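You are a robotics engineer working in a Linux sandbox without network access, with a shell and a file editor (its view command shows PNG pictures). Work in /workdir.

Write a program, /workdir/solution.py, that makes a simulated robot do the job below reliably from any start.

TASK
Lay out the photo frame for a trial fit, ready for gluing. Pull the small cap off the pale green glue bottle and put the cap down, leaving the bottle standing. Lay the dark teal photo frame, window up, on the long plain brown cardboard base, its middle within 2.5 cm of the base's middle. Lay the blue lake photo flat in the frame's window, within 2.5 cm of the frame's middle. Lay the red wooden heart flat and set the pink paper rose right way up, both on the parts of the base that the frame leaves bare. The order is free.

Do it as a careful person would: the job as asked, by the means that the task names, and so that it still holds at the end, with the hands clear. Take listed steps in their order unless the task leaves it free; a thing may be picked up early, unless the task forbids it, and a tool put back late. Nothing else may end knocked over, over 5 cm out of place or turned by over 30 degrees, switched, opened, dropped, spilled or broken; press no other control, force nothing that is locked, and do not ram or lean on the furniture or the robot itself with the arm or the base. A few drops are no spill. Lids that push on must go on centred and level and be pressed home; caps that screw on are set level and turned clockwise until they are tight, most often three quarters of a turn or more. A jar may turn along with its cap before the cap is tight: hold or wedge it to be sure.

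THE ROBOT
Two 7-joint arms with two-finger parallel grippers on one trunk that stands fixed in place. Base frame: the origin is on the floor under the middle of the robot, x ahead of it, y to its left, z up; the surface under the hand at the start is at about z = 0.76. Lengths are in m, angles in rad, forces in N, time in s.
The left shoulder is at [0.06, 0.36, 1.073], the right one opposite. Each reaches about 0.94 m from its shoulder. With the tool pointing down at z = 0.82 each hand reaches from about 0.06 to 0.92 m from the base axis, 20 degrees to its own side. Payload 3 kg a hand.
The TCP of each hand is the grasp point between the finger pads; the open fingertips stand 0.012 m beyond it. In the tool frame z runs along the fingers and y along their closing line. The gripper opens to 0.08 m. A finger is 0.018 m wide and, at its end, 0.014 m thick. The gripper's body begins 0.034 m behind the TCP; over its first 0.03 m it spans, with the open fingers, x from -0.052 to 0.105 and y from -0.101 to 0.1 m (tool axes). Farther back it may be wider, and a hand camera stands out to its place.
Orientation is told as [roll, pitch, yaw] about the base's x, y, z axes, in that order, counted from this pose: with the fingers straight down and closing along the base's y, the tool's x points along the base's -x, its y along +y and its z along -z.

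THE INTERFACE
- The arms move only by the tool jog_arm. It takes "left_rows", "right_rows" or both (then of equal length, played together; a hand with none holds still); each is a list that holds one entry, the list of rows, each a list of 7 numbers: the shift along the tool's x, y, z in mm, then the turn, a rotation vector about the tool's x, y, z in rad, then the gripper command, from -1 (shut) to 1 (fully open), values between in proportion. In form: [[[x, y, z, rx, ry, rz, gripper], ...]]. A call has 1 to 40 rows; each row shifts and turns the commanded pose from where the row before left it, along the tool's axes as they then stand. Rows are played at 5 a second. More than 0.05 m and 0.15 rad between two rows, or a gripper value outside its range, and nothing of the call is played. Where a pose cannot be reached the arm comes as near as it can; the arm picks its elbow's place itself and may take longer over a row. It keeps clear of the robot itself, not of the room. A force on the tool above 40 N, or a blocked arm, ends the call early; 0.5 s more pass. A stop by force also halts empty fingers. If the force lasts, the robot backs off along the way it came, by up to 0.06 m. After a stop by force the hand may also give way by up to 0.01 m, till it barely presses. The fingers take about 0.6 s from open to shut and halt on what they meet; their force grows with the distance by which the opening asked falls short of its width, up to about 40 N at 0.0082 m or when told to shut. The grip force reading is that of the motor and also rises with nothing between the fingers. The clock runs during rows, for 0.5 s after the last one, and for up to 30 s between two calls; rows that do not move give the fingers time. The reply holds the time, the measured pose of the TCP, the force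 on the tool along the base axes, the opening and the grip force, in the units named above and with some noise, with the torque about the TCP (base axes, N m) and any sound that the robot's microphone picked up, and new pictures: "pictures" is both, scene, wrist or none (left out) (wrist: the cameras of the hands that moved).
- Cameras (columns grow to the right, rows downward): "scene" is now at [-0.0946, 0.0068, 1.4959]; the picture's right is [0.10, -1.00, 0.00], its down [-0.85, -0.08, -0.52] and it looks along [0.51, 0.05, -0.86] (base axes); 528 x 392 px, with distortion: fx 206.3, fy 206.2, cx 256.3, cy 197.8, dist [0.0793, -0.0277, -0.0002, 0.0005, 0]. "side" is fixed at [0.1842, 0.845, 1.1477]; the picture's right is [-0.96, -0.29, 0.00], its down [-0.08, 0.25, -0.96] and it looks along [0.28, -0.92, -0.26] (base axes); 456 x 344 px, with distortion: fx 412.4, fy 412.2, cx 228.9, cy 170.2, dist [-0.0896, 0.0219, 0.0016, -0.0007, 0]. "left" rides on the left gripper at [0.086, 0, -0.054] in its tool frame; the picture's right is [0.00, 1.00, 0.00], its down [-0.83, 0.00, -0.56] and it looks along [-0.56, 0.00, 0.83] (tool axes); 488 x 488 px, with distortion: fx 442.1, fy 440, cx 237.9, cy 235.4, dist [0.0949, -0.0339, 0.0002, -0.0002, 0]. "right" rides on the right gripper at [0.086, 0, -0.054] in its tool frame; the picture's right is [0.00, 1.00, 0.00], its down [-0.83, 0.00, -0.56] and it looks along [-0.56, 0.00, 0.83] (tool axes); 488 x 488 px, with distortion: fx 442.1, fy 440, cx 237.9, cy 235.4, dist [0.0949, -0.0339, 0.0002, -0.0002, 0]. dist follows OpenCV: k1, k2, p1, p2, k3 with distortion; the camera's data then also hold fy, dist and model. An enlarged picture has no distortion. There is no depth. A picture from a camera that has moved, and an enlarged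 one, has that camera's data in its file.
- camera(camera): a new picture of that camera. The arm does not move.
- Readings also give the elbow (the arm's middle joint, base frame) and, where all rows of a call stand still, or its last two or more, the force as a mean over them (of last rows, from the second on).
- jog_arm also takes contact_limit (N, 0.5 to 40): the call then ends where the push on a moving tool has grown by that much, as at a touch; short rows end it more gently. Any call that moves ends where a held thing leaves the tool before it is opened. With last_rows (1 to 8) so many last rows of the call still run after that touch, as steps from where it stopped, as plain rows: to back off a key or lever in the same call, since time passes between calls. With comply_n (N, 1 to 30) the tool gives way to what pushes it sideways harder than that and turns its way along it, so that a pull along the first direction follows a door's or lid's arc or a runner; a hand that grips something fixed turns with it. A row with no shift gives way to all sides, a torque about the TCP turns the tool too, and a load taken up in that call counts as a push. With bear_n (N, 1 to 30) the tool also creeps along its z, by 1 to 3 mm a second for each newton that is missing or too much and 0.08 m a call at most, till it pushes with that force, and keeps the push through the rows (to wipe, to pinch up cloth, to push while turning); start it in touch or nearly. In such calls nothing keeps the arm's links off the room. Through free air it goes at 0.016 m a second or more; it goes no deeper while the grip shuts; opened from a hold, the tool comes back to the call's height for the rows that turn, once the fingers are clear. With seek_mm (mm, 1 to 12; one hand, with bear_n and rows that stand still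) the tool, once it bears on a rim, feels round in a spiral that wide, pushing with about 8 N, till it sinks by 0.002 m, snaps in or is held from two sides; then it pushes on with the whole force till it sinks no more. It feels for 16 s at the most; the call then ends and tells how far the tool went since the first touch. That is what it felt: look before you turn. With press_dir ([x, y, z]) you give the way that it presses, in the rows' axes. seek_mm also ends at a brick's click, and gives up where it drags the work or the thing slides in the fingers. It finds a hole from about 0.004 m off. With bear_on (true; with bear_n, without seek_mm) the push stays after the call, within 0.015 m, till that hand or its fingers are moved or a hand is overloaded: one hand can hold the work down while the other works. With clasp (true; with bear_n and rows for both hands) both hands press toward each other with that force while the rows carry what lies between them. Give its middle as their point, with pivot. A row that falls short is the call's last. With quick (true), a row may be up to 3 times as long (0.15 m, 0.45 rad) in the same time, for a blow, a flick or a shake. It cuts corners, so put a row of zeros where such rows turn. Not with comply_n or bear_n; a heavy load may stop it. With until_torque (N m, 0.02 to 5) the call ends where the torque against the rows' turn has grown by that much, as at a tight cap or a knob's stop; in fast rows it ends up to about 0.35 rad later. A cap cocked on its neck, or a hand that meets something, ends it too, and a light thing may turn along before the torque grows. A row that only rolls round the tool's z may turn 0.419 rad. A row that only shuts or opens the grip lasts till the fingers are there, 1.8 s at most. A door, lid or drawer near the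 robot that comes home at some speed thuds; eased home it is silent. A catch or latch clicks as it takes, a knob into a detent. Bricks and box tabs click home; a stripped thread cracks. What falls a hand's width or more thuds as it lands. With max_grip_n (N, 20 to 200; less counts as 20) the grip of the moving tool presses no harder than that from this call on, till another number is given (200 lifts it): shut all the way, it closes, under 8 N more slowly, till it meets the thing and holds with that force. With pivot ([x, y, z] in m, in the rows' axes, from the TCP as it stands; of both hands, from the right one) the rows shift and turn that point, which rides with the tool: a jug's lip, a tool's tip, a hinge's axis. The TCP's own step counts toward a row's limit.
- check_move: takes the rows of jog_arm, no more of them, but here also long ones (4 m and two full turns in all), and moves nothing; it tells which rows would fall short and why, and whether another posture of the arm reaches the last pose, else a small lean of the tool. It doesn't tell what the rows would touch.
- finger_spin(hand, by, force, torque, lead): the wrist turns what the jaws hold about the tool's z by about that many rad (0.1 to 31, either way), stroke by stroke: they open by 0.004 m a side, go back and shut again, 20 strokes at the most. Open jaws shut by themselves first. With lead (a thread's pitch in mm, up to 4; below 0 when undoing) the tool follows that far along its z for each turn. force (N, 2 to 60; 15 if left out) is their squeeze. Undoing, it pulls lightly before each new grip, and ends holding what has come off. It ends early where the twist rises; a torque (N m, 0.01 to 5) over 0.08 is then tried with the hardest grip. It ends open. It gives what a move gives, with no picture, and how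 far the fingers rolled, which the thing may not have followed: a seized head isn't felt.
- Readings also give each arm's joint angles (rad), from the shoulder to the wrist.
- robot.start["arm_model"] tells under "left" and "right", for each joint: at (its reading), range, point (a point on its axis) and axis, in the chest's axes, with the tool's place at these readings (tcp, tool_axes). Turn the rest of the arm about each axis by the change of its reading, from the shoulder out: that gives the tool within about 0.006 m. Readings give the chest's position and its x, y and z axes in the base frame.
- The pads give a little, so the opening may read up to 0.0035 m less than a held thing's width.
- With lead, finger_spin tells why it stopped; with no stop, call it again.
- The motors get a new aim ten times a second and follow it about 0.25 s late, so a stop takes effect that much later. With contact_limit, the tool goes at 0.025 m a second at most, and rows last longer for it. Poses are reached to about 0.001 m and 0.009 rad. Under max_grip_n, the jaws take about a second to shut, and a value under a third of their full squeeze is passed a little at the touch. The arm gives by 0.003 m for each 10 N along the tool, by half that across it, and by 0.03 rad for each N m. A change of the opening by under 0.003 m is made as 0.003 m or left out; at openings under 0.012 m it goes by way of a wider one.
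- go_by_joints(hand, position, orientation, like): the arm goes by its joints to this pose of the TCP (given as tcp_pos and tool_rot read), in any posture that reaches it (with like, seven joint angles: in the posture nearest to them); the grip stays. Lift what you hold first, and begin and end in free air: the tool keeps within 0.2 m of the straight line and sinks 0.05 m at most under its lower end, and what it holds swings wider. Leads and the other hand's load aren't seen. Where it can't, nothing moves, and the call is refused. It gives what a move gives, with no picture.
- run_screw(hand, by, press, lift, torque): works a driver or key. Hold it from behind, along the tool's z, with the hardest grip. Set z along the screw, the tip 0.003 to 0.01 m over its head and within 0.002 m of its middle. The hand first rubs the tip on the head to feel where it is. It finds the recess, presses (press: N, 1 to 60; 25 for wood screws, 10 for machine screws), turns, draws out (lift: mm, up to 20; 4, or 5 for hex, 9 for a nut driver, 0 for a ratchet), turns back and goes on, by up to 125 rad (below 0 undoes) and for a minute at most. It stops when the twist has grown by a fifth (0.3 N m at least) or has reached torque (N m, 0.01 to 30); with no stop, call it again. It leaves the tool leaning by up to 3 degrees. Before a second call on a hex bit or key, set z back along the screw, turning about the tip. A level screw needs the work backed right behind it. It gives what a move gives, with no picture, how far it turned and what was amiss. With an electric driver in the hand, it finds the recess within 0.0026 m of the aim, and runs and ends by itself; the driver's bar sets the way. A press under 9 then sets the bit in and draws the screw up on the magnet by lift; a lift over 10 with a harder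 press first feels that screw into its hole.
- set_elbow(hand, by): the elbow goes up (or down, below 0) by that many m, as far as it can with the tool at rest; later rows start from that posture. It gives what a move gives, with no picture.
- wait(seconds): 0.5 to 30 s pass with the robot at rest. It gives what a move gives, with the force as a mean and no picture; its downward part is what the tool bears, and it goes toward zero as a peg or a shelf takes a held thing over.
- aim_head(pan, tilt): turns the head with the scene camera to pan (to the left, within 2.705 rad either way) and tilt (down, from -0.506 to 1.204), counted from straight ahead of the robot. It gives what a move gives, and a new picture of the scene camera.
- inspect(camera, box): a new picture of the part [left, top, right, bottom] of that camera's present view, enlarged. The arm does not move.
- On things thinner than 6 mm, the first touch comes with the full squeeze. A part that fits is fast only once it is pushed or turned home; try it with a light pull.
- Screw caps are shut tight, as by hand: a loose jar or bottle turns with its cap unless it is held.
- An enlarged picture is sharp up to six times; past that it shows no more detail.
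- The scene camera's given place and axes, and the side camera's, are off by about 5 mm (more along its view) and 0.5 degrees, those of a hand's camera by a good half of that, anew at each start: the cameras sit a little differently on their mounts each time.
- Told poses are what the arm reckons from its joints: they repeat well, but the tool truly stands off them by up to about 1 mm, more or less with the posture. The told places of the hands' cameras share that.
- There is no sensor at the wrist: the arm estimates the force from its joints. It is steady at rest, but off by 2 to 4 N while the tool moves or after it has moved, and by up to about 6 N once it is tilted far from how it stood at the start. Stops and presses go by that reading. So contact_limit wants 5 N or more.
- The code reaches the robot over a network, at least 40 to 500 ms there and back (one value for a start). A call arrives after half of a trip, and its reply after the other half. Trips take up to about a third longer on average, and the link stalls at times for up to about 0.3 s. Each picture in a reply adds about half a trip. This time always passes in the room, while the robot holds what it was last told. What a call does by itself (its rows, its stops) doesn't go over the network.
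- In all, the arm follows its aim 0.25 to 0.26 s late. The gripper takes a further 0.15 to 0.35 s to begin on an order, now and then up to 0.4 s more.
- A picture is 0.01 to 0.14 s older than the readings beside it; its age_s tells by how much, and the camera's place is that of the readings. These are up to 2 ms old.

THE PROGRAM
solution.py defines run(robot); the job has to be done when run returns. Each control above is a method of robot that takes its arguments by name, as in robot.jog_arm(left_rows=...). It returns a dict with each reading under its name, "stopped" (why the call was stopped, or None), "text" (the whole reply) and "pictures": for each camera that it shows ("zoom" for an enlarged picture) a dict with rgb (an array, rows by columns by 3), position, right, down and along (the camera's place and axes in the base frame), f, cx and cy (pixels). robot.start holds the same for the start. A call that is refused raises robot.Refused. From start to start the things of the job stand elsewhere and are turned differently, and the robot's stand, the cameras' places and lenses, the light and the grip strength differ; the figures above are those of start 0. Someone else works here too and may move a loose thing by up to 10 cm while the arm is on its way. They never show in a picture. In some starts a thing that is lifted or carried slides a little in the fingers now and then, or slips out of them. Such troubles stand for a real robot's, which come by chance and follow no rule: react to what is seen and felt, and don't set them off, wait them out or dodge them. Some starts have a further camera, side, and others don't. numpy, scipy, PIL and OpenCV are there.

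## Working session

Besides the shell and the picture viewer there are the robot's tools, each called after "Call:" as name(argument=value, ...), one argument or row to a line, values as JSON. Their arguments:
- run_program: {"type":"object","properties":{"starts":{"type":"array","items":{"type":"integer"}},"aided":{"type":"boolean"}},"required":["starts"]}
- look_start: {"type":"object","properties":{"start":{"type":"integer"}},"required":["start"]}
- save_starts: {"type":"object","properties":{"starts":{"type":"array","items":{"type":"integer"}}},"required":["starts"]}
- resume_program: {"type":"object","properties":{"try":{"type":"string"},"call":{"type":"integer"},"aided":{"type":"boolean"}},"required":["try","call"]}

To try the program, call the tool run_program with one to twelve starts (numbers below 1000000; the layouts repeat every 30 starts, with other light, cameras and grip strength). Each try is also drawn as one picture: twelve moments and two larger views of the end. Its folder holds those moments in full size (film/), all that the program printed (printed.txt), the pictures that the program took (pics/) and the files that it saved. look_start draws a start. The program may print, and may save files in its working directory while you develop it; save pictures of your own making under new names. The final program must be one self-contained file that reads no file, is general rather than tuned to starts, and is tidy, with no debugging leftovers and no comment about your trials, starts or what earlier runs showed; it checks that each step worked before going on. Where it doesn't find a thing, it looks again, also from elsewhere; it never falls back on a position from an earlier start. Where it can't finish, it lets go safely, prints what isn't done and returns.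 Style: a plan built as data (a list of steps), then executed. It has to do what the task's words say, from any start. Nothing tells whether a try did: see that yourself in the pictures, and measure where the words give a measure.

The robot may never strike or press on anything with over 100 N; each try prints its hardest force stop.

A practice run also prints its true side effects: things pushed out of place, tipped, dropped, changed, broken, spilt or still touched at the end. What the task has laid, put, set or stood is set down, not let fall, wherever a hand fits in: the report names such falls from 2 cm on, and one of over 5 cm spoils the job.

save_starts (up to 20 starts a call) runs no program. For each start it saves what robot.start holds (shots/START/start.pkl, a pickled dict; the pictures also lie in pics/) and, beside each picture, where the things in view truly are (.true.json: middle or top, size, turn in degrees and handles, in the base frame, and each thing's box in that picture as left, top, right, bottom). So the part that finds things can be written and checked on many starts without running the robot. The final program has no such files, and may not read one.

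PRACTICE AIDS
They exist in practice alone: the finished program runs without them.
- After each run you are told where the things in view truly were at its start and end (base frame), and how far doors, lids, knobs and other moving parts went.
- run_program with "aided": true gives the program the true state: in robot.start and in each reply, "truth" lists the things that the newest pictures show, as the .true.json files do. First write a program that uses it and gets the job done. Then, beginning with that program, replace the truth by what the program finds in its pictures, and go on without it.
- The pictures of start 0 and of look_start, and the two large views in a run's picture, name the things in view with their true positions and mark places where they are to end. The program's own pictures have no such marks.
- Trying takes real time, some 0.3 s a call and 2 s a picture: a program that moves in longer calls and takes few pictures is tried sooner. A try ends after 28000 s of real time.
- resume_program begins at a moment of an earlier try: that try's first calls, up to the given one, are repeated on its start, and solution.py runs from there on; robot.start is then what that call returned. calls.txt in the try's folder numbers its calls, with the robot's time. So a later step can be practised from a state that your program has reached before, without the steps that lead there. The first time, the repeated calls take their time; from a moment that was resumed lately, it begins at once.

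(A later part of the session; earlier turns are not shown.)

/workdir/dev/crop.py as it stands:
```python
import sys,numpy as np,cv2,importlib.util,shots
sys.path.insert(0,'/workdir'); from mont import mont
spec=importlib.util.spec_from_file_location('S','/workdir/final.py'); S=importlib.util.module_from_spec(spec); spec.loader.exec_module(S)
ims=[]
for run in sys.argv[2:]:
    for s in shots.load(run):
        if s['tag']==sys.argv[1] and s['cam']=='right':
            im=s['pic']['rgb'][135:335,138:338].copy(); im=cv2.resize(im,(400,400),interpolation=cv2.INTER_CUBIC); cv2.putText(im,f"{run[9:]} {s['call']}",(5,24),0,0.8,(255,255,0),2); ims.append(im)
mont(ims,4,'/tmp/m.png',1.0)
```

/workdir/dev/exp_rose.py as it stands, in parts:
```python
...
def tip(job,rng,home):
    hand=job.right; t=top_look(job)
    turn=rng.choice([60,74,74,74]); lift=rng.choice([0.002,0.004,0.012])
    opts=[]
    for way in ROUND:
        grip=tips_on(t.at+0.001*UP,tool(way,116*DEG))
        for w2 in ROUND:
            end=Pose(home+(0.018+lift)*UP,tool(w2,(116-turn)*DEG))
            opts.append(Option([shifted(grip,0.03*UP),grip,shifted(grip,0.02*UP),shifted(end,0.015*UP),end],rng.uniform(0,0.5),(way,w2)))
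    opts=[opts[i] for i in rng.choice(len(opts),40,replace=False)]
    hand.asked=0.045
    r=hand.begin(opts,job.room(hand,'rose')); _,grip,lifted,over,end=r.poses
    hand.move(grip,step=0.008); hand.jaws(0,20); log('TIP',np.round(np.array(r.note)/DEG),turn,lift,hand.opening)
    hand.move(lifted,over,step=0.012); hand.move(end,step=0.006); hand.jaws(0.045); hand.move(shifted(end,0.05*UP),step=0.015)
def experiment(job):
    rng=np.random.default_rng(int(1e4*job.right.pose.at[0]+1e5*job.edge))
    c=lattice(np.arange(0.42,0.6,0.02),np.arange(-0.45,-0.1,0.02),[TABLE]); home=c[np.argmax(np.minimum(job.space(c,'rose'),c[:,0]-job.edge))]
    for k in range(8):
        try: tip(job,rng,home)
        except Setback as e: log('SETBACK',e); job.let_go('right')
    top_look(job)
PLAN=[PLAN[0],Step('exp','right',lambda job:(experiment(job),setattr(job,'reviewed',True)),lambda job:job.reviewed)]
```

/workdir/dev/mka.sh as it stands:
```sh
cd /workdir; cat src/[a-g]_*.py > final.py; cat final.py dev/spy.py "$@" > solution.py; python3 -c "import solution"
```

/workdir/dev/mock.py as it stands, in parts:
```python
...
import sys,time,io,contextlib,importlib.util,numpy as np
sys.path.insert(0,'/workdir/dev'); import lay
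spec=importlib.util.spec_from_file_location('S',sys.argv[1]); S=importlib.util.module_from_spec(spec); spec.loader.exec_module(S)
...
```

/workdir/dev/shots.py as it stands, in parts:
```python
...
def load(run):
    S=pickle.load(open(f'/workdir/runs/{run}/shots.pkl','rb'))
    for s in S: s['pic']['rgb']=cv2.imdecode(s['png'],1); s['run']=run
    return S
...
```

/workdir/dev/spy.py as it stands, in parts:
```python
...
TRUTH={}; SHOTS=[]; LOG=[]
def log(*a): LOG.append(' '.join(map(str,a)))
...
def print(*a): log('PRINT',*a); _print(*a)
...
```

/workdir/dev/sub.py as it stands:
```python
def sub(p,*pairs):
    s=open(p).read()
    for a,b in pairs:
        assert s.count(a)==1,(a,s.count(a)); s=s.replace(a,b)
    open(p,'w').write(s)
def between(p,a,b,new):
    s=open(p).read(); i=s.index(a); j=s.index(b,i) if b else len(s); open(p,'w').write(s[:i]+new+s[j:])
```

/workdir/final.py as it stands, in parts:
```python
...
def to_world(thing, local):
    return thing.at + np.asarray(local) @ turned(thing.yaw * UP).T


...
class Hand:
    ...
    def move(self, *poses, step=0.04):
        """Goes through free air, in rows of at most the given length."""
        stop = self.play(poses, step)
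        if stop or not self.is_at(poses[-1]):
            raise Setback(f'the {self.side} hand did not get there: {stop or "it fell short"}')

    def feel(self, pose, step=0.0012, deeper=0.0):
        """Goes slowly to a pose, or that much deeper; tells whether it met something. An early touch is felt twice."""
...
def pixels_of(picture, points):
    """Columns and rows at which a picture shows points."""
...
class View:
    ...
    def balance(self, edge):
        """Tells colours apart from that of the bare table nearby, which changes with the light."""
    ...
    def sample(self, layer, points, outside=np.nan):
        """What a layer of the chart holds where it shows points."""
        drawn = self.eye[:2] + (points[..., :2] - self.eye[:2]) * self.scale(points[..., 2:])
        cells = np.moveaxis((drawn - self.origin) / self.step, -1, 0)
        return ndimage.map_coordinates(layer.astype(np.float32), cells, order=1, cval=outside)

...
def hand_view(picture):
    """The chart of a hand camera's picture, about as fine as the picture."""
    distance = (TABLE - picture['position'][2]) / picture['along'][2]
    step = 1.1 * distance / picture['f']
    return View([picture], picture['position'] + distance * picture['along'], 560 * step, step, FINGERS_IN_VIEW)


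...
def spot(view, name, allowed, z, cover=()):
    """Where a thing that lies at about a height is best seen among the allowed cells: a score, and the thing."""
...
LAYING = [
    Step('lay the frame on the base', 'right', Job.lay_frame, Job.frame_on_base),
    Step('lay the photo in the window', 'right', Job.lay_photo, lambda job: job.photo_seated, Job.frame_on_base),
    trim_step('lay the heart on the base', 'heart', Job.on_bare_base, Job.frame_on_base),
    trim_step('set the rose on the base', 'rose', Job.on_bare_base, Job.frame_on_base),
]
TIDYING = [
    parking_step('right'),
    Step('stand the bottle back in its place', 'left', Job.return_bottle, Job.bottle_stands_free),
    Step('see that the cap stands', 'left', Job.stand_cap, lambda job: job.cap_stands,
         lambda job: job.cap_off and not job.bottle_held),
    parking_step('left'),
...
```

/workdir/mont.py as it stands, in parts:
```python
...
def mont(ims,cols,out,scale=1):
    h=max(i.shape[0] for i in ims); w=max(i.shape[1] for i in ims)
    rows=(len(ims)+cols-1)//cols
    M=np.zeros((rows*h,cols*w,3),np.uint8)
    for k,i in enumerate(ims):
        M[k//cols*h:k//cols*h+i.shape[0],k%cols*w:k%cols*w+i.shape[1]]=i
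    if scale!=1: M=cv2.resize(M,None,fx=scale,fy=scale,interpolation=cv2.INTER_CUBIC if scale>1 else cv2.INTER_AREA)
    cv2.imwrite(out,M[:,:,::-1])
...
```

Call:
run_program(
  starts=[0,11,23],
  aided=true,
)

```text
start 0: the program ran to its end; ended at 223 s after 101 calls; force stops 1, the hardest at 40 N; side effects: none; picture: runs/027_start0/film.png
truly, at the start (base frame, m): glue bottle middle [0.503, 0.26, 0.824], turned 53.0 degrees; photo frame middle [0.464, 0.041, 0.765], turned -90.0 degrees; cardboard base top [0.54, -0.184, 0.77], turned 87.0 degrees; lake photo middle [0.6, -0.06, 0.761], its own corners [[0.548, -0.034, 0.76], [0.556, -0.098, 0.76], [0.652, -0.086, 0.76], [0.644, -0.023, 0.76]], 100% lying open; wooden heart middle [0.588, -0.29, 0.762], turned -76.0 degrees; cardboard base middle [0.542, -0.185, 0.765], turned 91.0 degrees; rolled paper rose middle [0.339, -0.341, 0.766], turned -109.0 degrees; glue bottle cap middle [0.503, 0.26, 0.88], turned 53.0 degrees; cardboard dress cut-out middle [0.655, 0.235, 0.762], turned -85.0 degrees; cardboard strut middle [0.7, 0.31, 0.762], turned -102.0 degrees; marked backing board middle [0.71, 0.435, 0.762], turned -4.0 degrees; poppies photo middle [0.575, 0.46, 0.762], its own corners [[0.532, 0.499, 0.76], [0.522, 0.436, 0.76], [0.618, 0.421, 0.76], [0.628, 0.484, 0.76]], 100% lying open; glue brush middle [0.816, 0.343, 0.765], turned -86.0 degrees; paint brush middle [0.854, 0.373, 0.765], turned -93.0 degrees; glue pot lid middle [0.915, 0.2, 0.807], turned -90.0 degrees; masking tape roll middle [0.78, -0.25, 0.769], turned -90.0 degrees
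truly, at the end (base frame, m): glue bottle middle [0.503, 0.26, 0.824], turned 53.0 degrees; photo frame middle [0.464, 0.041, 0.765], turned -90.0 degrees; cardboard base top [0.54, -0.184, 0.77], turned 87.0 degrees; lake photo middle [0.6, -0.06, 0.761], its own corners [[0.548, -0.034, 0.76], [0.556, -0.098, 0.76], [0.652, -0.086, 0.76], [0.644, -0.023, 0.76]], 100% lying open; wooden heart middle [0.588, -0.29, 0.762], turned -76.0 degrees; cardboard base middle [0.542, -0.185, 0.765], turned 91.0 degrees; rolled paper rose middle [0.407, -0.391, 0.766], turned -84.0 degrees; green paper sheet middle [0.65, -0.568, 0.762], its own corners [[0.541, -0.423, 0.761], [0.549, -0.718, 0.77], [0.759, -0.711, 0.774], [0.751, -0.417, 0.761]], 100% lying open; glue bottle cap middle [0.503, 0.26, 0.88], turned 53.0 degrees; masking tape roll middle [0.78, -0.25, 0.769], turned -90.0 degrees; poppies photo middle [0.575, 0.46, 0.762], its own corners [[0.532, 0.499, 0.76], [0.522, 0.436, 0.76], [0.618, 0.421, 0.76], [0.628, 0.484, 0.76]], 100% lying open
Not done: pull the cap off and put it down; lay the frame on the base; lay the photo in the window; lay the heart on the base; set the rose on the base; take the right hand clear; see that the cap stands.

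start 11: the program ran to its end; ended at 200 s after 101 calls; force stops 0; side effects: none; picture: runs/027_start11/film.png
truly, at the start (base frame, m): glue bottle middle [0.828, -0.009, 0.824], turned 152.0 degrees; photo frame middle [0.412, 0.051, 0.765], turned -90.0 degrees; cardboard base top [0.58, -0.21, 0.77], turned -4.0 degrees; lake photo middle [0.7, -0.06, 0.761], its own corners [[0.648, -0.034, 0.76], [0.656, -0.098, 0.76], [0.752, -0.086, 0.76], [0.744, -0.023, 0.76]], 100% lying open; wooden heart middle [0.799, -0.239, 0.762], turned 125.0 degrees; cardboard base middle [0.579, -0.212, 0.765], turned 0.0 degrees; rolled paper rose middle [0.483, -0.359, 0.766], turned -59.0 degrees; masking tape roll middle [0.88, -0.25, 0.769], turned -90.0 degrees; cardboard dress cut-out middle [0.755, 0.235, 0.762], turned -85.0 degrees; glue bottle cap middle [0.828, -0.009, 0.88], turned 152.0 degrees; green paper sheet middle [0.75, -0.568, 0.762], its own corners [[0.641, -0.423, 0.761], [0.649, -0.718, 0.77], [0.859, -0.712, 0.774], [0.851, -0.417, 0.761]], 100% lying open; cardboard strut middle [0.8, 0.31, 0.762], turned -102.0 degrees; poppies photo middle [0.675, 0.46, 0.762], its own corners [[0.632, 0.499, 0.76], [0.622, 0.436, 0.76], [0.718, 0.421, 0.76], [0.728, 0.484, 0.76]], 100% lying open
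truly, at the end (base frame, m): glue bottle middle [0.828, -0.009, 0.824], turned 152.0 degrees; photo frame middle [0.412, 0.051, 0.765], turned -90.0 degrees; cardboard base top [0.58, -0.21, 0.77], turned -4.0 degrees; lake photo middle [0.7, -0.06, 0.761], its own corners [[0.648, -0.034, 0.76], [0.656, -0.098, 0.76], [0.752, -0.086, 0.76], [0.744, -0.023, 0.76]], 100% lying open; wooden heart middle [0.799, -0.239, 0.762], turned 125.0 degrees; cardboard base middle [0.579, -0.212, 0.765], turned 0.0 degrees; rolled paper rose middle [0.438, -0.438, 0.766], turned 158.0 degrees; green paper sheet middle [0.75, -0.568, 0.762], its own corners [[0.641, -0.423, 0.761], [0.649, -0.718, 0.77], [0.859, -0.712, 0.774], [0.851, -0.417, 0.761]], 100% lying open
Not done: pull the cap off and put it down; lay the frame on the base; lay the photo in the window; lay the heart on the base; set the rose on the base; take the right hand clear; see that the cap stands.

start 23: the program ran to its end; ended at 188 s after 101 calls; force stops 0; side effects: none; picture: runs/027_start23/film.png
truly, at the start (base frame, m): glue bottle middle [0.724, 0.253, 0.824], turned 30.0 degrees; photo frame middle [0.319, -0.048, 0.765], turned -90.0 degrees; cardboard base top [0.48, -0.11, 0.77], turned -4.0 degrees; lake photo middle [0.6, 0.04, 0.761], its own corners [[0.548, 0.066, 0.76], [0.556, 0.002, 0.76], [0.652, 0.014, 0.76], [0.644, 0.078, 0.76]], 100% lying open; wooden heart middle [0.647, -0.19, 0.762], turned 0.0 degrees; cardboard base middle [0.479, -0.112, 0.765], turned 0.0 degrees; rolled paper rose middle [0.398, -0.316, 0.766], turned -124.0 degrees; glue bottle cap middle [0.724, 0.253, 0.88], turned 30.0 degrees; cardboard dress cut-out middle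 [0.655, 0.335, 0.762], turned -85.0 degrees; cardboard strut middle [0.7, 0.41, 0.762], turned -102.0 degrees; masking tape roll middle [0.78, -0.15, 0.769], turned -90.0 degrees; green paper sheet middle [0.65, -0.468, 0.762], its own corners [[0.541, -0.323, 0.761], [0.549, -0.618, 0.77], [0.759, -0.611, 0.774], [0.751, -0.317, 0.761]], 100% lying open; poppies photo middle [0.575, 0.56, 0.762], its own corners [[0.532, 0.599, 0.76], [0.522, 0.536, 0.76], [0.618, 0.521, 0.76], [0.628, 0.584, 0.76]], 100% lying open; marked backing board middle [0.71, 0.535, 0.762], turned -4.0 degrees; glue brush middle [0.816, 0.443, 0.765], turned -86.0 degrees; glue pot lid middle [0.915, 0.3, 0.807], turned -90.0 degrees
truly, at the end (base frame, m): glue bottle middle [0.724, 0.253, 0.824], turned 30.0 degrees; photo frame middle [0.319, -0.048, 0.765], turned -90.0 degrees; cardboard base top [0.48, -0.11, 0.77], turned -4.0 degrees; lake photo middle [0.6, 0.04, 0.761], its own corners [[0.548, 0.066, 0.76], [0.556, 0.002, 0.76], [0.652, 0.014, 0.76], [0.644, 0.078, 0.76]], 100% lying open; wooden heart middle [0.647, -0.19, 0.762], turned 0.0 degrees; cardboard base middle [0.479, -0.112, 0.765], turned 0.0 degrees; rolled paper rose middle [0.429, -0.465, 0.766], turned -41.0 degrees; green paper sheet middle [0.65, -0.468, 0.762], its own corners [[0.541, -0.323, 0.761], [0.549, -0.618, 0.77], [0.759, -0.611, 0.774], [0.751, -0.317, 0.761]], 100% lying open; poppies photo middle [0.575, 0.56, 0.762], its own corners [[0.532, 0.599, 0.76], [0.522, 0.536, 0.76], [0.618, 0.521, 0.76], [0.628, 0.584, 0.76]], 100% lying open
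Not done: pull the cap off and put it down; lay the frame on the base; lay the photo in the window; lay the heart on the base; set the rose on the base; take the right hand clear; see that the cap stands.
```

```bash
cd /workdir; for s in 0 11 23; do grep -h "TOP\|TIP\|SETB" runs/027_start$s/log.txt | sed "s/'centre': //; s/'size': //; s/'foot_top_z'://" | paste - - | cut -c1-190; done; cd dev; sed -i 's/im=cv2.resize(im,(400,400),interpolation=cv2.INTER_CUBIC); //; s/mont(ims,4/mont(ims,9/; s/\[135:335,138:338\]/[150:320,153:323]/; s/0,0.8,/0,0.6,/' crop.py; python3 crop.py rosetop 027_start0 027_start11 027_start23
```

```text
TOP 10 {[0.339, -0.341, 0.766], [0.025, 0.024, 0.012], 'yaw': -109.0, 'tilt': 0,  [0.76, 0.772]}	TIP [  30. -120.] 60 0.004 0.0
TOP 22 {[0.276, -0.263, 0.766], [0.025, 0.024, 0.012], 'yaw': -135.0, 'tilt': 0,  [0.76, 0.772]}	SETBACK the right hand did not get there: stopped in row 4 (right hand): the force on the too
TOP 31 {[0.276, -0.263, 0.766], [0.025, 0.024, 0.012], 'yaw': -135.0, 'tilt': 0,  [0.76, 0.772]}	TIP [  0. -90.] 74 0.004 0.0231
TOP 42 {[0.421, -0.394, 0.766], [0.025, 0.024, 0.012], 'yaw': 140.0, 'tilt': 0,  [0.76, 0.772]}	TIP [ -30. -180.] 74 0.002 0.0231
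TOP 54 {[0.398, -0.369, 0.766], [0.025, 0.024, 0.012], 'yaw': -17.0, 'tilt': 0,  [0.76, 0.772]}	TIP [  0. -60.] 74 0.002 0.0233
TOP 66 {[0.43, -0.389, 0.766], [0.025, 0.024, 0.012], 'yaw': -78.0, 'tilt': 0,  [0.76, 0.772]}	TIP [-30. -60.] 74 0.012 0.0233
TOP 78 {[0.431, -0.391, 0.766], [0.025, 0.024, 0.012], 'yaw': -115.0, 'tilt': 0,  [0.76, 0.772]}	TIP [  60. -150.] 74 0.002 0.0227
TOP 89 {[0.399, -0.382, 0.766], [0.025, 0.024, 0.012], 'yaw': 34.0, 'tilt': 0,  [0.76, 0.772]}	TIP [   0. -120.] 74 0.002 0.0225
TOP 101 {[0.407, -0.391, 0.766], [0.025, 0.024, 0.012], 'yaw': -84.0, 'tilt': 0,  [0.76, 0.772]}	
TOP 10 {[0.483, -0.359, 0.766], [0.025, 0.024, 0.012], 'yaw': -59.0, 'tilt': 0,  [0.76, 0.772]}	TIP [-120.   90.] 60 0.002 0.0233
TOP 21 {[0.461, -0.432, 0.766], [0.025, 0.024, 0.012], 'yaw': 145.0, 'tilt': 0,  [0.76, 0.772]}	TIP [ -90. -180.] 74 0.012 0.0234
SETBACK the right hand did not get there: stopped in row 13 (right hand): the held thing left the tool; the commanded pose is now the measured one	TOP 33 {[0.449, -0.443, 0.766], [0.025, 0.0
TIP [ -60. -180.] 60 0.004 0.0232	TOP 45 {[0.442, -0.451, 0.766], [0.025, 0.024, 0.012], 'yaw': 13.0, 'tilt': 0,  [0.76, 0.772]}
TIP [-60. 150.] 74 0.012 0.0226	TOP 57 {[0.44, -0.439, 0.766], [0.025, 0.024, 0.012], 'yaw': -137.0, 'tilt': 0,  [0.76, 0.772]}
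TIP [150. 120.] 74 0.004 0.0226	TOP 68 {[0.449, -0.433, 0.766], [0.025, 0.024, 0.012], 'yaw': -166.0, 'tilt': 0,  [0.76, 0.772]}
TIP [-90. 150.] 74 0.002 0.0227	SETBACK the right hand did not get there: stopped in row 17 (right hand): the held thing left the tool; the commanded pose is now the measured one
TOP 79 {[0.445, -0.445, 0.766], [0.025, 0.024, 0.012], 'yaw': 155.0, 'tilt': 0,  [0.76, 0.772]}	TIP [150. 120.] 74 0.004 0.0227
TOP 90 {[0.448, -0.429, 0.766], [0.025, 0.024, 0.012], 'yaw': 127.0, 'tilt': 0,  [0.76, 0.772]}	TIP [120. 150.] 74 0.002 0.0228
TOP 101 {[0.438, -0.438, 0.766], [0.025, 0.024, 0.012], 'yaw': 158.0, 'tilt': 0,  [0.76, 0.772]}	
TOP 10 {[0.398, -0.316, 0.766], [0.025, 0.024, 0.012], 'yaw': -124.0, 'tilt': 0,  [0.76, 0.772]}	TIP [  0. -90.] 60 0.004 0.0235
TOP 21 {[0.42, -0.466, 0.766], [0.025, 0.024, 0.012], 'yaw': 144.0, 'tilt': 0,  [0.76, 0.772]}	TIP [-120.  120.] 74 0.002 0.0
TOP 32 {[0.349, -0.491, 0.766], [0.025, 0.024, 0.012], 'yaw': 134.0, 'tilt': 0,  [0.76, 0.772]}	TIP [-90. 150.] 60 0.002 0.0
TOP 43 {[0.348, -0.472, 0.766], [0.025, 0.024, 0.012], 'yaw': 142.0, 'tilt': 0,  [0.76, 0.772]}	TIP [ -90. -150.] 74 0.002 0.0235
TOP 55 {[0.403, -0.461, 0.766], [0.025, 0.024, 0.012], 'yaw': 85.0, 'tilt': 0,  [0.76, 0.772]}	TIP [ 60. 120.] 74 0.012 0.0232
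TOP 66 {[0.409, -0.429, 0.766], [0.025, 0.024, 0.012], 'yaw': 137.0, 'tilt': 0,  [0.76, 0.772]}	TIP [-90. -60.] 74 0.004 0.0232
TOP 77 {[0.432, -0.467, 0.766], [0.025, 0.024, 0.012], 'yaw': 172.0, 'tilt': 0,  [0.76, 0.772]}	TIP [  60. -150.] 74 0.004 0.0228
TOP 89 {[0.401, -0.462, 0.766], [0.025, 0.024, 0.012], 'yaw': -36.0, 'tilt': 0,  [0.76, 0.772]}	TIP [-60. -60.] 60 0.002 0.0235
TOP 101 {[0.429, -0.465, 0.766], [0.025, 0.024, 0.012], 'yaw': -41.0, 'tilt': 0,  [0.76, 0.772]}	
```

View /tmp/m.png

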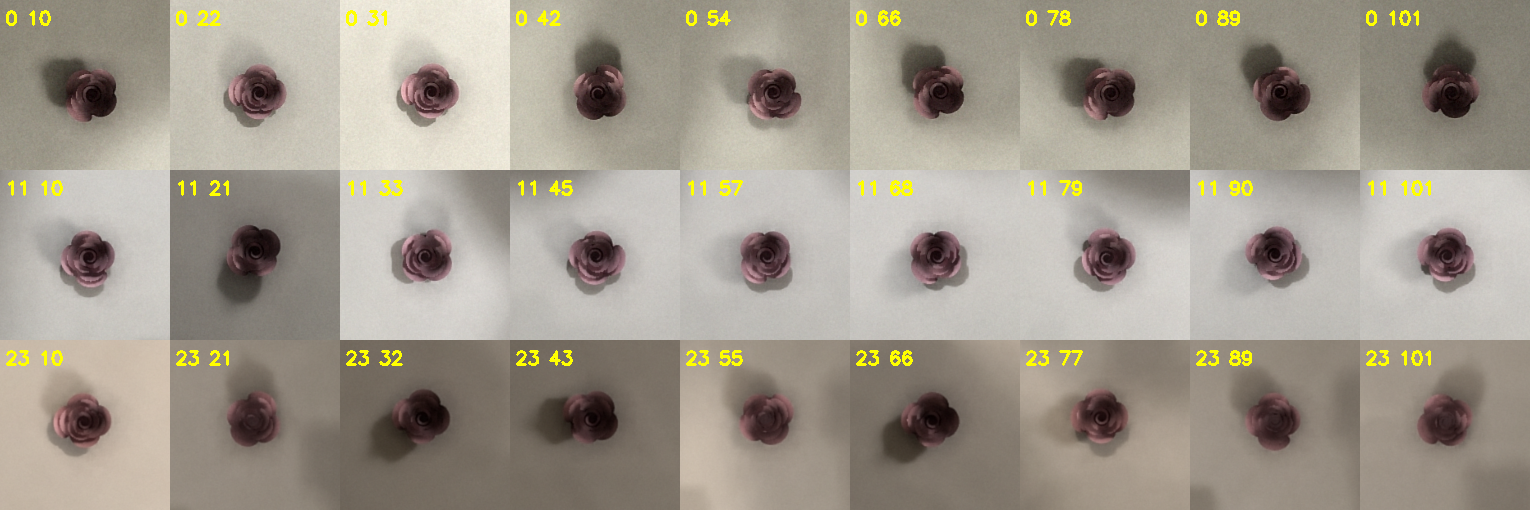

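```bash
cd /workdir; python3 - <<'EOF'
import sys; sys.path.insert(0,'/workdir/dev')
from sub import *
sub('/workdir/dev/exp_rose.py',
("turn=rng.choice([60,74,74,74]); lift=rng.choice([0.002,0.004,0.012])","turn=rng.choice([96,104,110]) if TRUTH['rolled paper rose']['tilt']<20 else 80; lift={80:0.008,96:0.025,104:0.04,110:0.055}[turn]"),
("hand.move(grip,step=0.008); hand.jaws","hand.feel(grip,step=0.003); hand.jaws"),
("range(8)","range(10)"),
("np.arange(0.42,0.6,0.02),np.arange(-0.45,-0.1,0.02)","np.arange(0.42,0.6,0.02),np.arange(-0.38,-0.1,0.02)"),
("PLAN=[PLAN[0]","UNCAPPING=LAYING=TIDYING=[]\nPLAN=[PLAN[0]"))
EOF
sh dev/mka.sh dev/exp_rose.py
```

```text
(no output)
```

Call:
run_program(
  starts=[0,11,23],
  aided=true,
)

```text
start 0: the program ran to its end; ended at 305 s after 140 calls; force stops 0; side effects: rose tipped; rose was dropped, not set down; rolled paper rose was let fall 7 cm into its place; picture: runs/028_start0/film.png
truly, at the start (base frame, m): glue bottle middle [0.503, 0.26, 0.824], turned 53.0 degrees; photo frame middle [0.464, 0.041, 0.765], turned -90.0 degrees; cardboard base top [0.54, -0.184, 0.77], turned 87.0 degrees; lake photo middle [0.6, -0.06, 0.761], its own corners [[0.548, -0.034, 0.76], [0.556, -0.098, 0.76], [0.652, -0.086, 0.76], [0.644, -0.023, 0.76]], 100% lying open; wooden heart middle [0.588, -0.29, 0.762], turned -76.0 degrees; cardboard base middle [0.542, -0.185, 0.765], turned 91.0 degrees; rolled paper rose middle [0.339, -0.341, 0.766], turned -109.0 degrees; glue bottle cap middle [0.503, 0.26, 0.88], turned 53.0 degrees; cardboard dress cut-out middle [0.655, 0.235, 0.762], turned -85.0 degrees; cardboard strut middle [0.7, 0.31, 0.762], turned -102.0 degrees; marked backing board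 middle [0.71, 0.435, 0.762], turned -4.0 degrees; poppies photo middle [0.575, 0.46, 0.762], its own corners [[0.532, 0.499, 0.76], [0.522, 0.436, 0.76], [0.618, 0.421, 0.76], [0.628, 0.484, 0.76]], 100% lying open; glue brush middle [0.816, 0.343, 0.765], turned -86.0 degrees; paint brush middle [0.854, 0.373, 0.765], turned -93.0 degrees; glue pot lid middle [0.915, 0.2, 0.807], turned -90.0 degrees; masking tape roll middle [0.78, -0.25, 0.769], turned -90.0 degrees
truly, at the end (base frame, m): glue bottle middle [0.503, 0.26, 0.824], turned 53.0 degrees; photo frame middle [0.464, 0.041, 0.765], turned -90.0 degrees; cardboard base top [0.54, -0.184, 0.77], turned 87.0 degrees; lake photo middle [0.6, -0.06, 0.761], its own corners [[0.548, -0.034, 0.76], [0.556, -0.098, 0.76], [0.652, -0.086, 0.76], [0.644, -0.023, 0.76]], 100% lying open; wooden heart middle [0.588, -0.29, 0.762], turned -76.0 degrees; cardboard base middle [0.542, -0.185, 0.765], turned 91.0 degrees; rolled paper rose middle [0.423, -0.365, 0.767], turned -150.0 degrees; green paper sheet middle [0.65, -0.568, 0.762], its own corners [[0.541, -0.423, 0.761], [0.549, -0.718, 0.77], [0.759, -0.711, 0.774], [0.751, -0.417, 0.761]], 100% lying open; glue bottle cap middle [0.503, 0.26, 0.88], turned 53.0 degrees; masking tape roll middle [0.78, -0.25, 0.769], turned -90.0 degrees; poppies photo middle [0.575, 0.46, 0.762], its own corners [[0.532, 0.499, 0.76], [0.522, 0.436, 0.76], [0.618, 0.421, 0.76], [0.628, 0.484, 0.76]], 100% lying open; ruler middle [0.815, -0.6, 0.761], turned -91.0 degrees
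All done.

start 11: the program ran to its end; ended at 285 s after 139 calls; force stops 1, the hardest at 40 N; side effects: rose tipped; rose was dropped, not set down; rolled paper rose was let fall 7 cm into its place; picture: runs/028_start11/film.png
truly, at the start (base frame, m): glue bottle middle [0.828, -0.009, 0.824], turned 152.0 degrees; photo frame middle [0.412, 0.051, 0.765], turned -90.0 degrees; cardboard base top [0.58, -0.21, 0.77], turned -4.0 degrees; lake photo middle [0.7, -0.06, 0.761], its own corners [[0.648, -0.034, 0.76], [0.656, -0.098, 0.76], [0.752, -0.086, 0.76], [0.744, -0.023, 0.76]], 100% lying open; wooden heart middle [0.799, -0.239, 0.762], turned 125.0 degrees; cardboard base middle [0.579, -0.212, 0.765], turned 0.0 degrees; rolled paper rose middle [0.483, -0.359, 0.766], turned -59.0 degrees; masking tape roll middle [0.88, -0.25, 0.769], turned -90.0 degrees; cardboard dress cut-out middle [0.755, 0.235, 0.762], turned -85.0 degrees; glue bottle cap middle [0.828, -0.009, 0.88], turned 152.0 degrees; green paper sheet middle [0.75, -0.568, 0.762], its own corners [[0.641, -0.423, 0.761], [0.649, -0.718, 0.77], [0.859, -0.712, 0.774], [0.851, -0.417, 0.761]], 100% lying open; cardboard strut middle [0.8, 0.31, 0.762], turned -102.0 degrees; poppies photo middle [0.675, 0.46, 0.762], its own corners [[0.632, 0.499, 0.76], [0.622, 0.436, 0.76], [0.718, 0.421, 0.76], [0.728, 0.484, 0.76]], 100% lying open
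truly, at the end (base frame, m): glue bottle middle [0.828, -0.009, 0.824], turned 152.0 degrees; photo frame middle [0.412, 0.051, 0.765], turned -90.0 degrees; cardboard base top [0.58, -0.21, 0.77], turned -4.0 degrees; lake photo middle [0.7, -0.06, 0.761], its own corners [[0.648, -0.034, 0.76], [0.656, -0.098, 0.76], [0.752, -0.086, 0.76], [0.744, -0.023, 0.76]], 100% lying open; wooden heart middle [0.799, -0.239, 0.762], turned 125.0 degrees; cardboard base middle [0.579, -0.212, 0.765], turned 0.0 degrees; rolled paper rose middle [0.444, -0.11, 0.767], turned -180.0 degrees; glue bottle cap middle [0.828, -0.009, 0.88], turned 152.0 degrees; cardboard dress cut-out middle [0.755, 0.235, 0.762], turned -85.0 degrees
All done.

start 23: the program ran to its end; ended at 268 s after 138 calls; force stops 3, the hardest at 40 N; side effects: rolled paper rose was let fall 3 cm into its place; picture: runs/028_start23/film.png
truly, at the start (base frame, m): glue bottle middle [0.724, 0.253, 0.824], turned 30.0 degrees; photo frame middle [0.319, -0.048, 0.765], turned -90.0 degrees; cardboard base top [0.48, -0.11, 0.77], turned -4.0 degrees; lake photo middle [0.6, 0.04, 0.761], its own corners [[0.548, 0.066, 0.76], [0.556, 0.002, 0.76], [0.652, 0.014, 0.76], [0.644, 0.078, 0.76]], 100% lying open; wooden heart middle [0.647, -0.19, 0.762], turned 0.0 degrees; cardboard base middle [0.479, -0.112, 0.765], turned 0.0 degrees; rolled paper rose middle [0.398, -0.316, 0.766], turned -124.0 degrees; glue bottle cap middle [0.724, 0.253, 0.88], turned 30.0 degrees; cardboard dress cut-out middle [0.655, 0.335, 0.762], turned -85.0 degrees; cardboard strut middle [0.7, 0.41, 0.762], turned -102.0 degrees; masking tape roll middle [0.78, -0.15, 0.769], turned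 -90.0 degrees; green paper sheet middle [0.65, -0.468, 0.762], its own corners [[0.541, -0.323, 0.761], [0.549, -0.618, 0.77], [0.759, -0.611, 0.774], [0.751, -0.317, 0.761]], 100% lying open; poppies photo middle [0.575, 0.56, 0.762], its own corners [[0.532, 0.599, 0.76], [0.522, 0.536, 0.76], [0.618, 0.521, 0.76], [0.628, 0.584, 0.76]], 100% lying open; marked backing board middle [0.71, 0.535, 0.762], turned -4.0 degrees; glue brush middle [0.816, 0.443, 0.765], turned -86.0 degrees; glue pot lid middle [0.915, 0.3, 0.807], turned -90.0 degrees
truly, at the end (base frame, m): glue bottle middle [0.724, 0.253, 0.824], turned 30.0 degrees; photo frame middle [0.319, -0.048, 0.765], turned -90.0 degrees; cardboard base top [0.48, -0.11, 0.77], turned -4.0 degrees; lake photo middle [0.6, 0.04, 0.761], its own corners [[0.548, 0.066, 0.76], [0.556, 0.002, 0.76], [0.652, 0.014, 0.76], [0.644, 0.078, 0.76]], 100% lying open; wooden heart middle [0.647, -0.19, 0.762], turned 0.0 degrees; cardboard base middle [0.479, -0.112, 0.765], turned 0.0 degrees; rolled paper rose middle [0.369, -0.439, 0.766], turned -101.0 degrees; green paper sheet middle [0.65, -0.468, 0.762], its own corners [[0.541, -0.323, 0.761], [0.549, -0.618, 0.77], [0.759, -0.611, 0.774], [0.751, -0.317, 0.761]], 100% lying open; poppies photo middle [0.575, 0.56, 0.762], its own corners [[0.532, 0.599, 0.76], [0.522, 0.536, 0.76], [0.618, 0.521, 0.76], [0.628, 0.584, 0.76]], 100% lying open; glue bottle cap middle [0.724, 0.253, 0.88], turned 30.0 degrees
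All done.
```

```bash
cd /workdir; cat > dev/roselog.sh <<'EOF'
for r in "$@"; do echo $r; grep -h "TOP\|TIP\|SETB" runs/$r/log.txt | sed "s/'centre': //; s/'size': \[[^]]*\], //; s/'foot_top_z'://; s/'//g; s/SETBACK.*(right hand):/SB/" | cut -c1-75 | tr '\n' ' ' | sed 's/TOP/\n/g' | tr -s ' '; echo; done
EOF
sh dev/roselog.sh 028_start0 028_start11 028_start23; cd dev; sed -i 's/mont(ims,9/mont(ims,11/; s/\[150:320,153:323\]/[165:305,168:308]/' crop.py; python3 crop.py rosetop 028_start0 028_start11 028_start23
```

```text
028_start0

 10 {[0.339, -0.341, 0.766], yaw: -109.0, tilt: 0, [0.76, 0.772]} TIP [ -30. -180.] 110 0.055 0.0 
 21 {[0.336, -0.245, 0.766], yaw: -89.0, tilt: 0, [0.76, 0.772]} TIP [ 0. -120.] 110 0.055 0.0233 
 33 {[0.422, -0.355, 0.767], yaw: 151.0, tilt: 144, [0.755, 0.778]} TIP [ 60. -150.] 80 0.008 0.0233 
 46 {[0.404, -0.37, 0.767], yaw: -57.0, tilt: 144, [0.755, 0.778]} TIP [-120. 150.] 80 0.008 0.0191 SB the held thing left the tool; the commanded pose is now the measured one 
 60 {[0.412, -0.367, 0.767], yaw: -64.0, tilt: 144, [0.752, 0.781]} TIP [ -60. -150.] 80 0.008 0.0189 SB the held thing left the tool; the commanded pose is now the measured one 
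 73 {[0.429, -0.397, 0.767], yaw: 68.0, tilt: 144, [0.752, 0.781]} TIP [-120. -90.] 80 0.008 0.0185 SB the held thing left the tool; the commanded pose is now the measured one 
 90 {[0.418, -0.387, 0.767], yaw: 83.0, tilt: 144, [0.752, 0.781]} TIP [ 30. -180.] 80 0.008 0.0191 
 104 {[0.423, -0.373, 0.766], yaw: -103.0, tilt: 0, [0.76, 0.772]} TIP [ 60. 120.] 110 0.055 0.0233 
 115 {[0.425, -0.366, 0.767], yaw: 84.0, tilt: 144, [0.752, 0.781]} TIP [-150. -120.] 80 0.008 0.0183 
 128 {[0.43, -0.358, 0.766], yaw: 151.0, tilt: 0, [0.76, 0.772]} TIP [ 60. 120.] 104 0.04 0.0233 
 140 {[0.423, -0.365, 0.767], yaw: -150.0, tilt: 144, [0.755, 0.778]} 
028_start11

 10 {[0.483, -0.359, 0.766], yaw: -59.0, tilt: 0, [0.76, 0.772]} TIP [-60. -60.] 104 0.04 0.0226 
 21 {[0.436, -0.114, 0.767], yaw: 113.0, tilt: 144, [0.753, 0.78]} TIP [-90. -90.] 80 0.008 0.0153 
 35 {[0.455, -0.135, 0.767], yaw: 166.0, tilt: 144, [0.753, 0.78]} TIP [-120. 90.] 80 0.008 0.0184 SB the held thing left the tool; the commanded pose is now the measured one 
 49 {[0.478, -0.119, 0.766], yaw: 98.0, tilt: 0, [0.76, 0.772]} TIP [ -90. -150.] 110 0.055 0.023 
 60 {[0.446, -0.117, 0.767], yaw: -134.0, tilt: 144, [0.753, 0.78]} TIP [-120. -90.] 80 0.008 0.0217 
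 74 {[0.445, -0.116, 0.766], yaw: 87.0, tilt: 0, [0.76, 0.772]} TIP [-120. 120.] 104 0.04 0.0231 
 86 {[0.443, -0.125, 0.767], yaw: 151.0, tilt: 144, [0.755, 0.778]} TIP [-60. -90.] 80 0.008 0.0191 
 99 {[0.449, -0.139, 0.767], yaw: 149.0, tilt: 144, [0.753, 0.78]} TIP [-90. 150.] 80 0.008 0.0222 
 113 {[0.426, -0.107, 0.767], yaw: 9.0, tilt: 144, [0.752, 0.781]} TIP [-120. 150.] 80 0.008 0.0183 
 127 {[0.451, -0.114, 0.766], yaw: -103.0, tilt: 0, [0.76, 0.772]} TIP [ 30. -90.] 110 0.055 0.0233 
 139 {[0.444, -0.11, 0.767], yaw: -180.0, tilt: 144, [0.752, 0.781]} 
028_start23

 10 {[0.398, -0.316, 0.766], yaw: -124.0, tilt: 0, [0.76, 0.772]} TIP [ -30. -150.] 110 0.055 0.0235 
 21 {[0.424, -0.378, 0.767], yaw: 56.0, tilt: 144, [0.752, 0.781]} TIP [ -90. -150.] 80 0.008 0.0 
 34 {[0.429, -0.408, 0.766], yaw: 156.0, tilt: 0, [0.76, 0.772]} TIP [ -90. -120.] 104 0.04 0.0228 
 46 {[0.421, -0.371, 0.767], yaw: -168.0, tilt: 144, [0.752, 0.781]} TIP [ 60. 120.] 80 0.008 0.023 
 59 {[0.412, -0.365, 0.767], yaw: -117.0, tilt: 144, [0.752, 0.781]} TIP [ -60. -120.] 80 0.008 0.0235 
 73 {[0.422, -0.376, 0.766], yaw: 115.0, tilt: 0, [0.76, 0.772]} TIP [ 60. 150.] 104 0.04 0.0235 
 85 {[0.425, -0.383, 0.767], yaw: -90.0, tilt: 144, [0.752, 0.781]} TIP [-60. -30.] 80 0.008 0.0005 
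 101 {[0.436, -0.325, 0.766], yaw: 13.0, tilt: 0, [0.76, 0.772]} TIP [ -30. -120.] 110 0.055 0.023 
 112 {[0.427, -0.373, 0.767], yaw: -9.0, tilt: 144, [0.755, 0.778]} TIP [-180. -150.] 80 0.008 0.0154 
 125 {[0.412, -0.401, 0.767], yaw: 64.0, tilt: 144, [0.753, 0.78]} TIP [60. 60.] 80 0.008 0.0 
 138 {[0.369, -0.439, 0.766], yaw: -101.0, tilt: 0, [0.76, 0.772]} 
```

View /tmp/m.png

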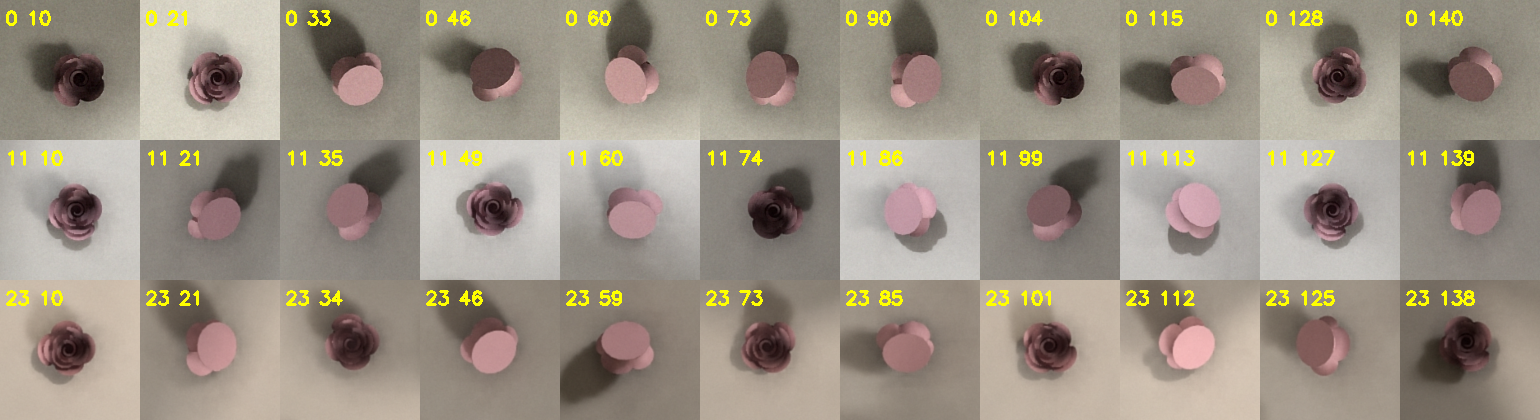

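```bash
cd /workdir/dev; cat > roset.py <<'EOF'
import sys,numpy as np,cv2,importlib.util,shots,re
sys.path.insert(0,'/workdir'); from mont import mont
spec=importlib.util.spec_from_file_location('S','/workdir/final.py'); S=importlib.util.module_from_spec(spec); spec.loader.exec_module(S)
G=S.MILLIMETRE_GRID
ims=[]; up=[]; dn=[]
for run in sys.argv[1:]:
    tilt={int(m[0]):int(m[1]) for m in re.findall(r"TOP (\d+) .*'tilt': (\d+)",open(f'/workdir/runs/{run}/log.txt').read())}
    for s in shots.load(run):
        if s['tag']!='rosetop': continue
        v=S.hand_view(s['pic']).balance(s['edge']); sc,t=S.spot(v,'rose',v.seen,0.76)
        if t is None: print('missed',run,s['call']); continue
        disc=G[np.hypot((G[:,0]+0.0028)/0.0075,G[:,1]/0.0092)<1]+0.011*S.UP
        gs=[t._replace(yaw=y) for y in np.arange(0,360,10)*S.DEG]
        sp=np.array([v.sample(v.logs[...,1],S.to_world(g,disc),0).std() for g in gs]); g=gs[sp.argmin()]
        core=v.sample(v.logs[...,1],t.at+G[np.hypot(G[:,0],G[:,1])<0.005]+0.011*S.UP,0).std()
        (dn if tilt[s['call']]>20 else up).append((sc,sp.min(),core))
        if tilt[s['call']]>20:
            im=cv2.resize(s['pic']['rgb'][185:285,188:288],None,fx=2,fy=2,interpolation=cv2.INTER_CUBIC)
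            P=np.array(S.pixels_of(s['pic'],S.to_world(g,np.array([[0,0,.011],[.018,0,.011]])))).T; P=((P-[188,185])*2).astype(int)
            cv2.arrowedLine(im,tuple(P[0].tolist()),tuple(P[1].tolist()),(255,255,0),1); ims.append(im)
for n,a in(('up',up),('down',dn)): print(n,len(a),np.round(np.min(a,0),3),np.round(np.max(a,0),3))
mont(ims,7,'/tmp/m.png',1.0)
EOF
python3 roset.py 027_start0 027_start11 027_start23 028_start0 028_start11 028_start23
```

```text
up 40 [0.707 0.243 0.13 ] [0.762 0.503 0.506]
down 20 [0.677 0.018 0.012] [0.727 0.116 0.192]
```

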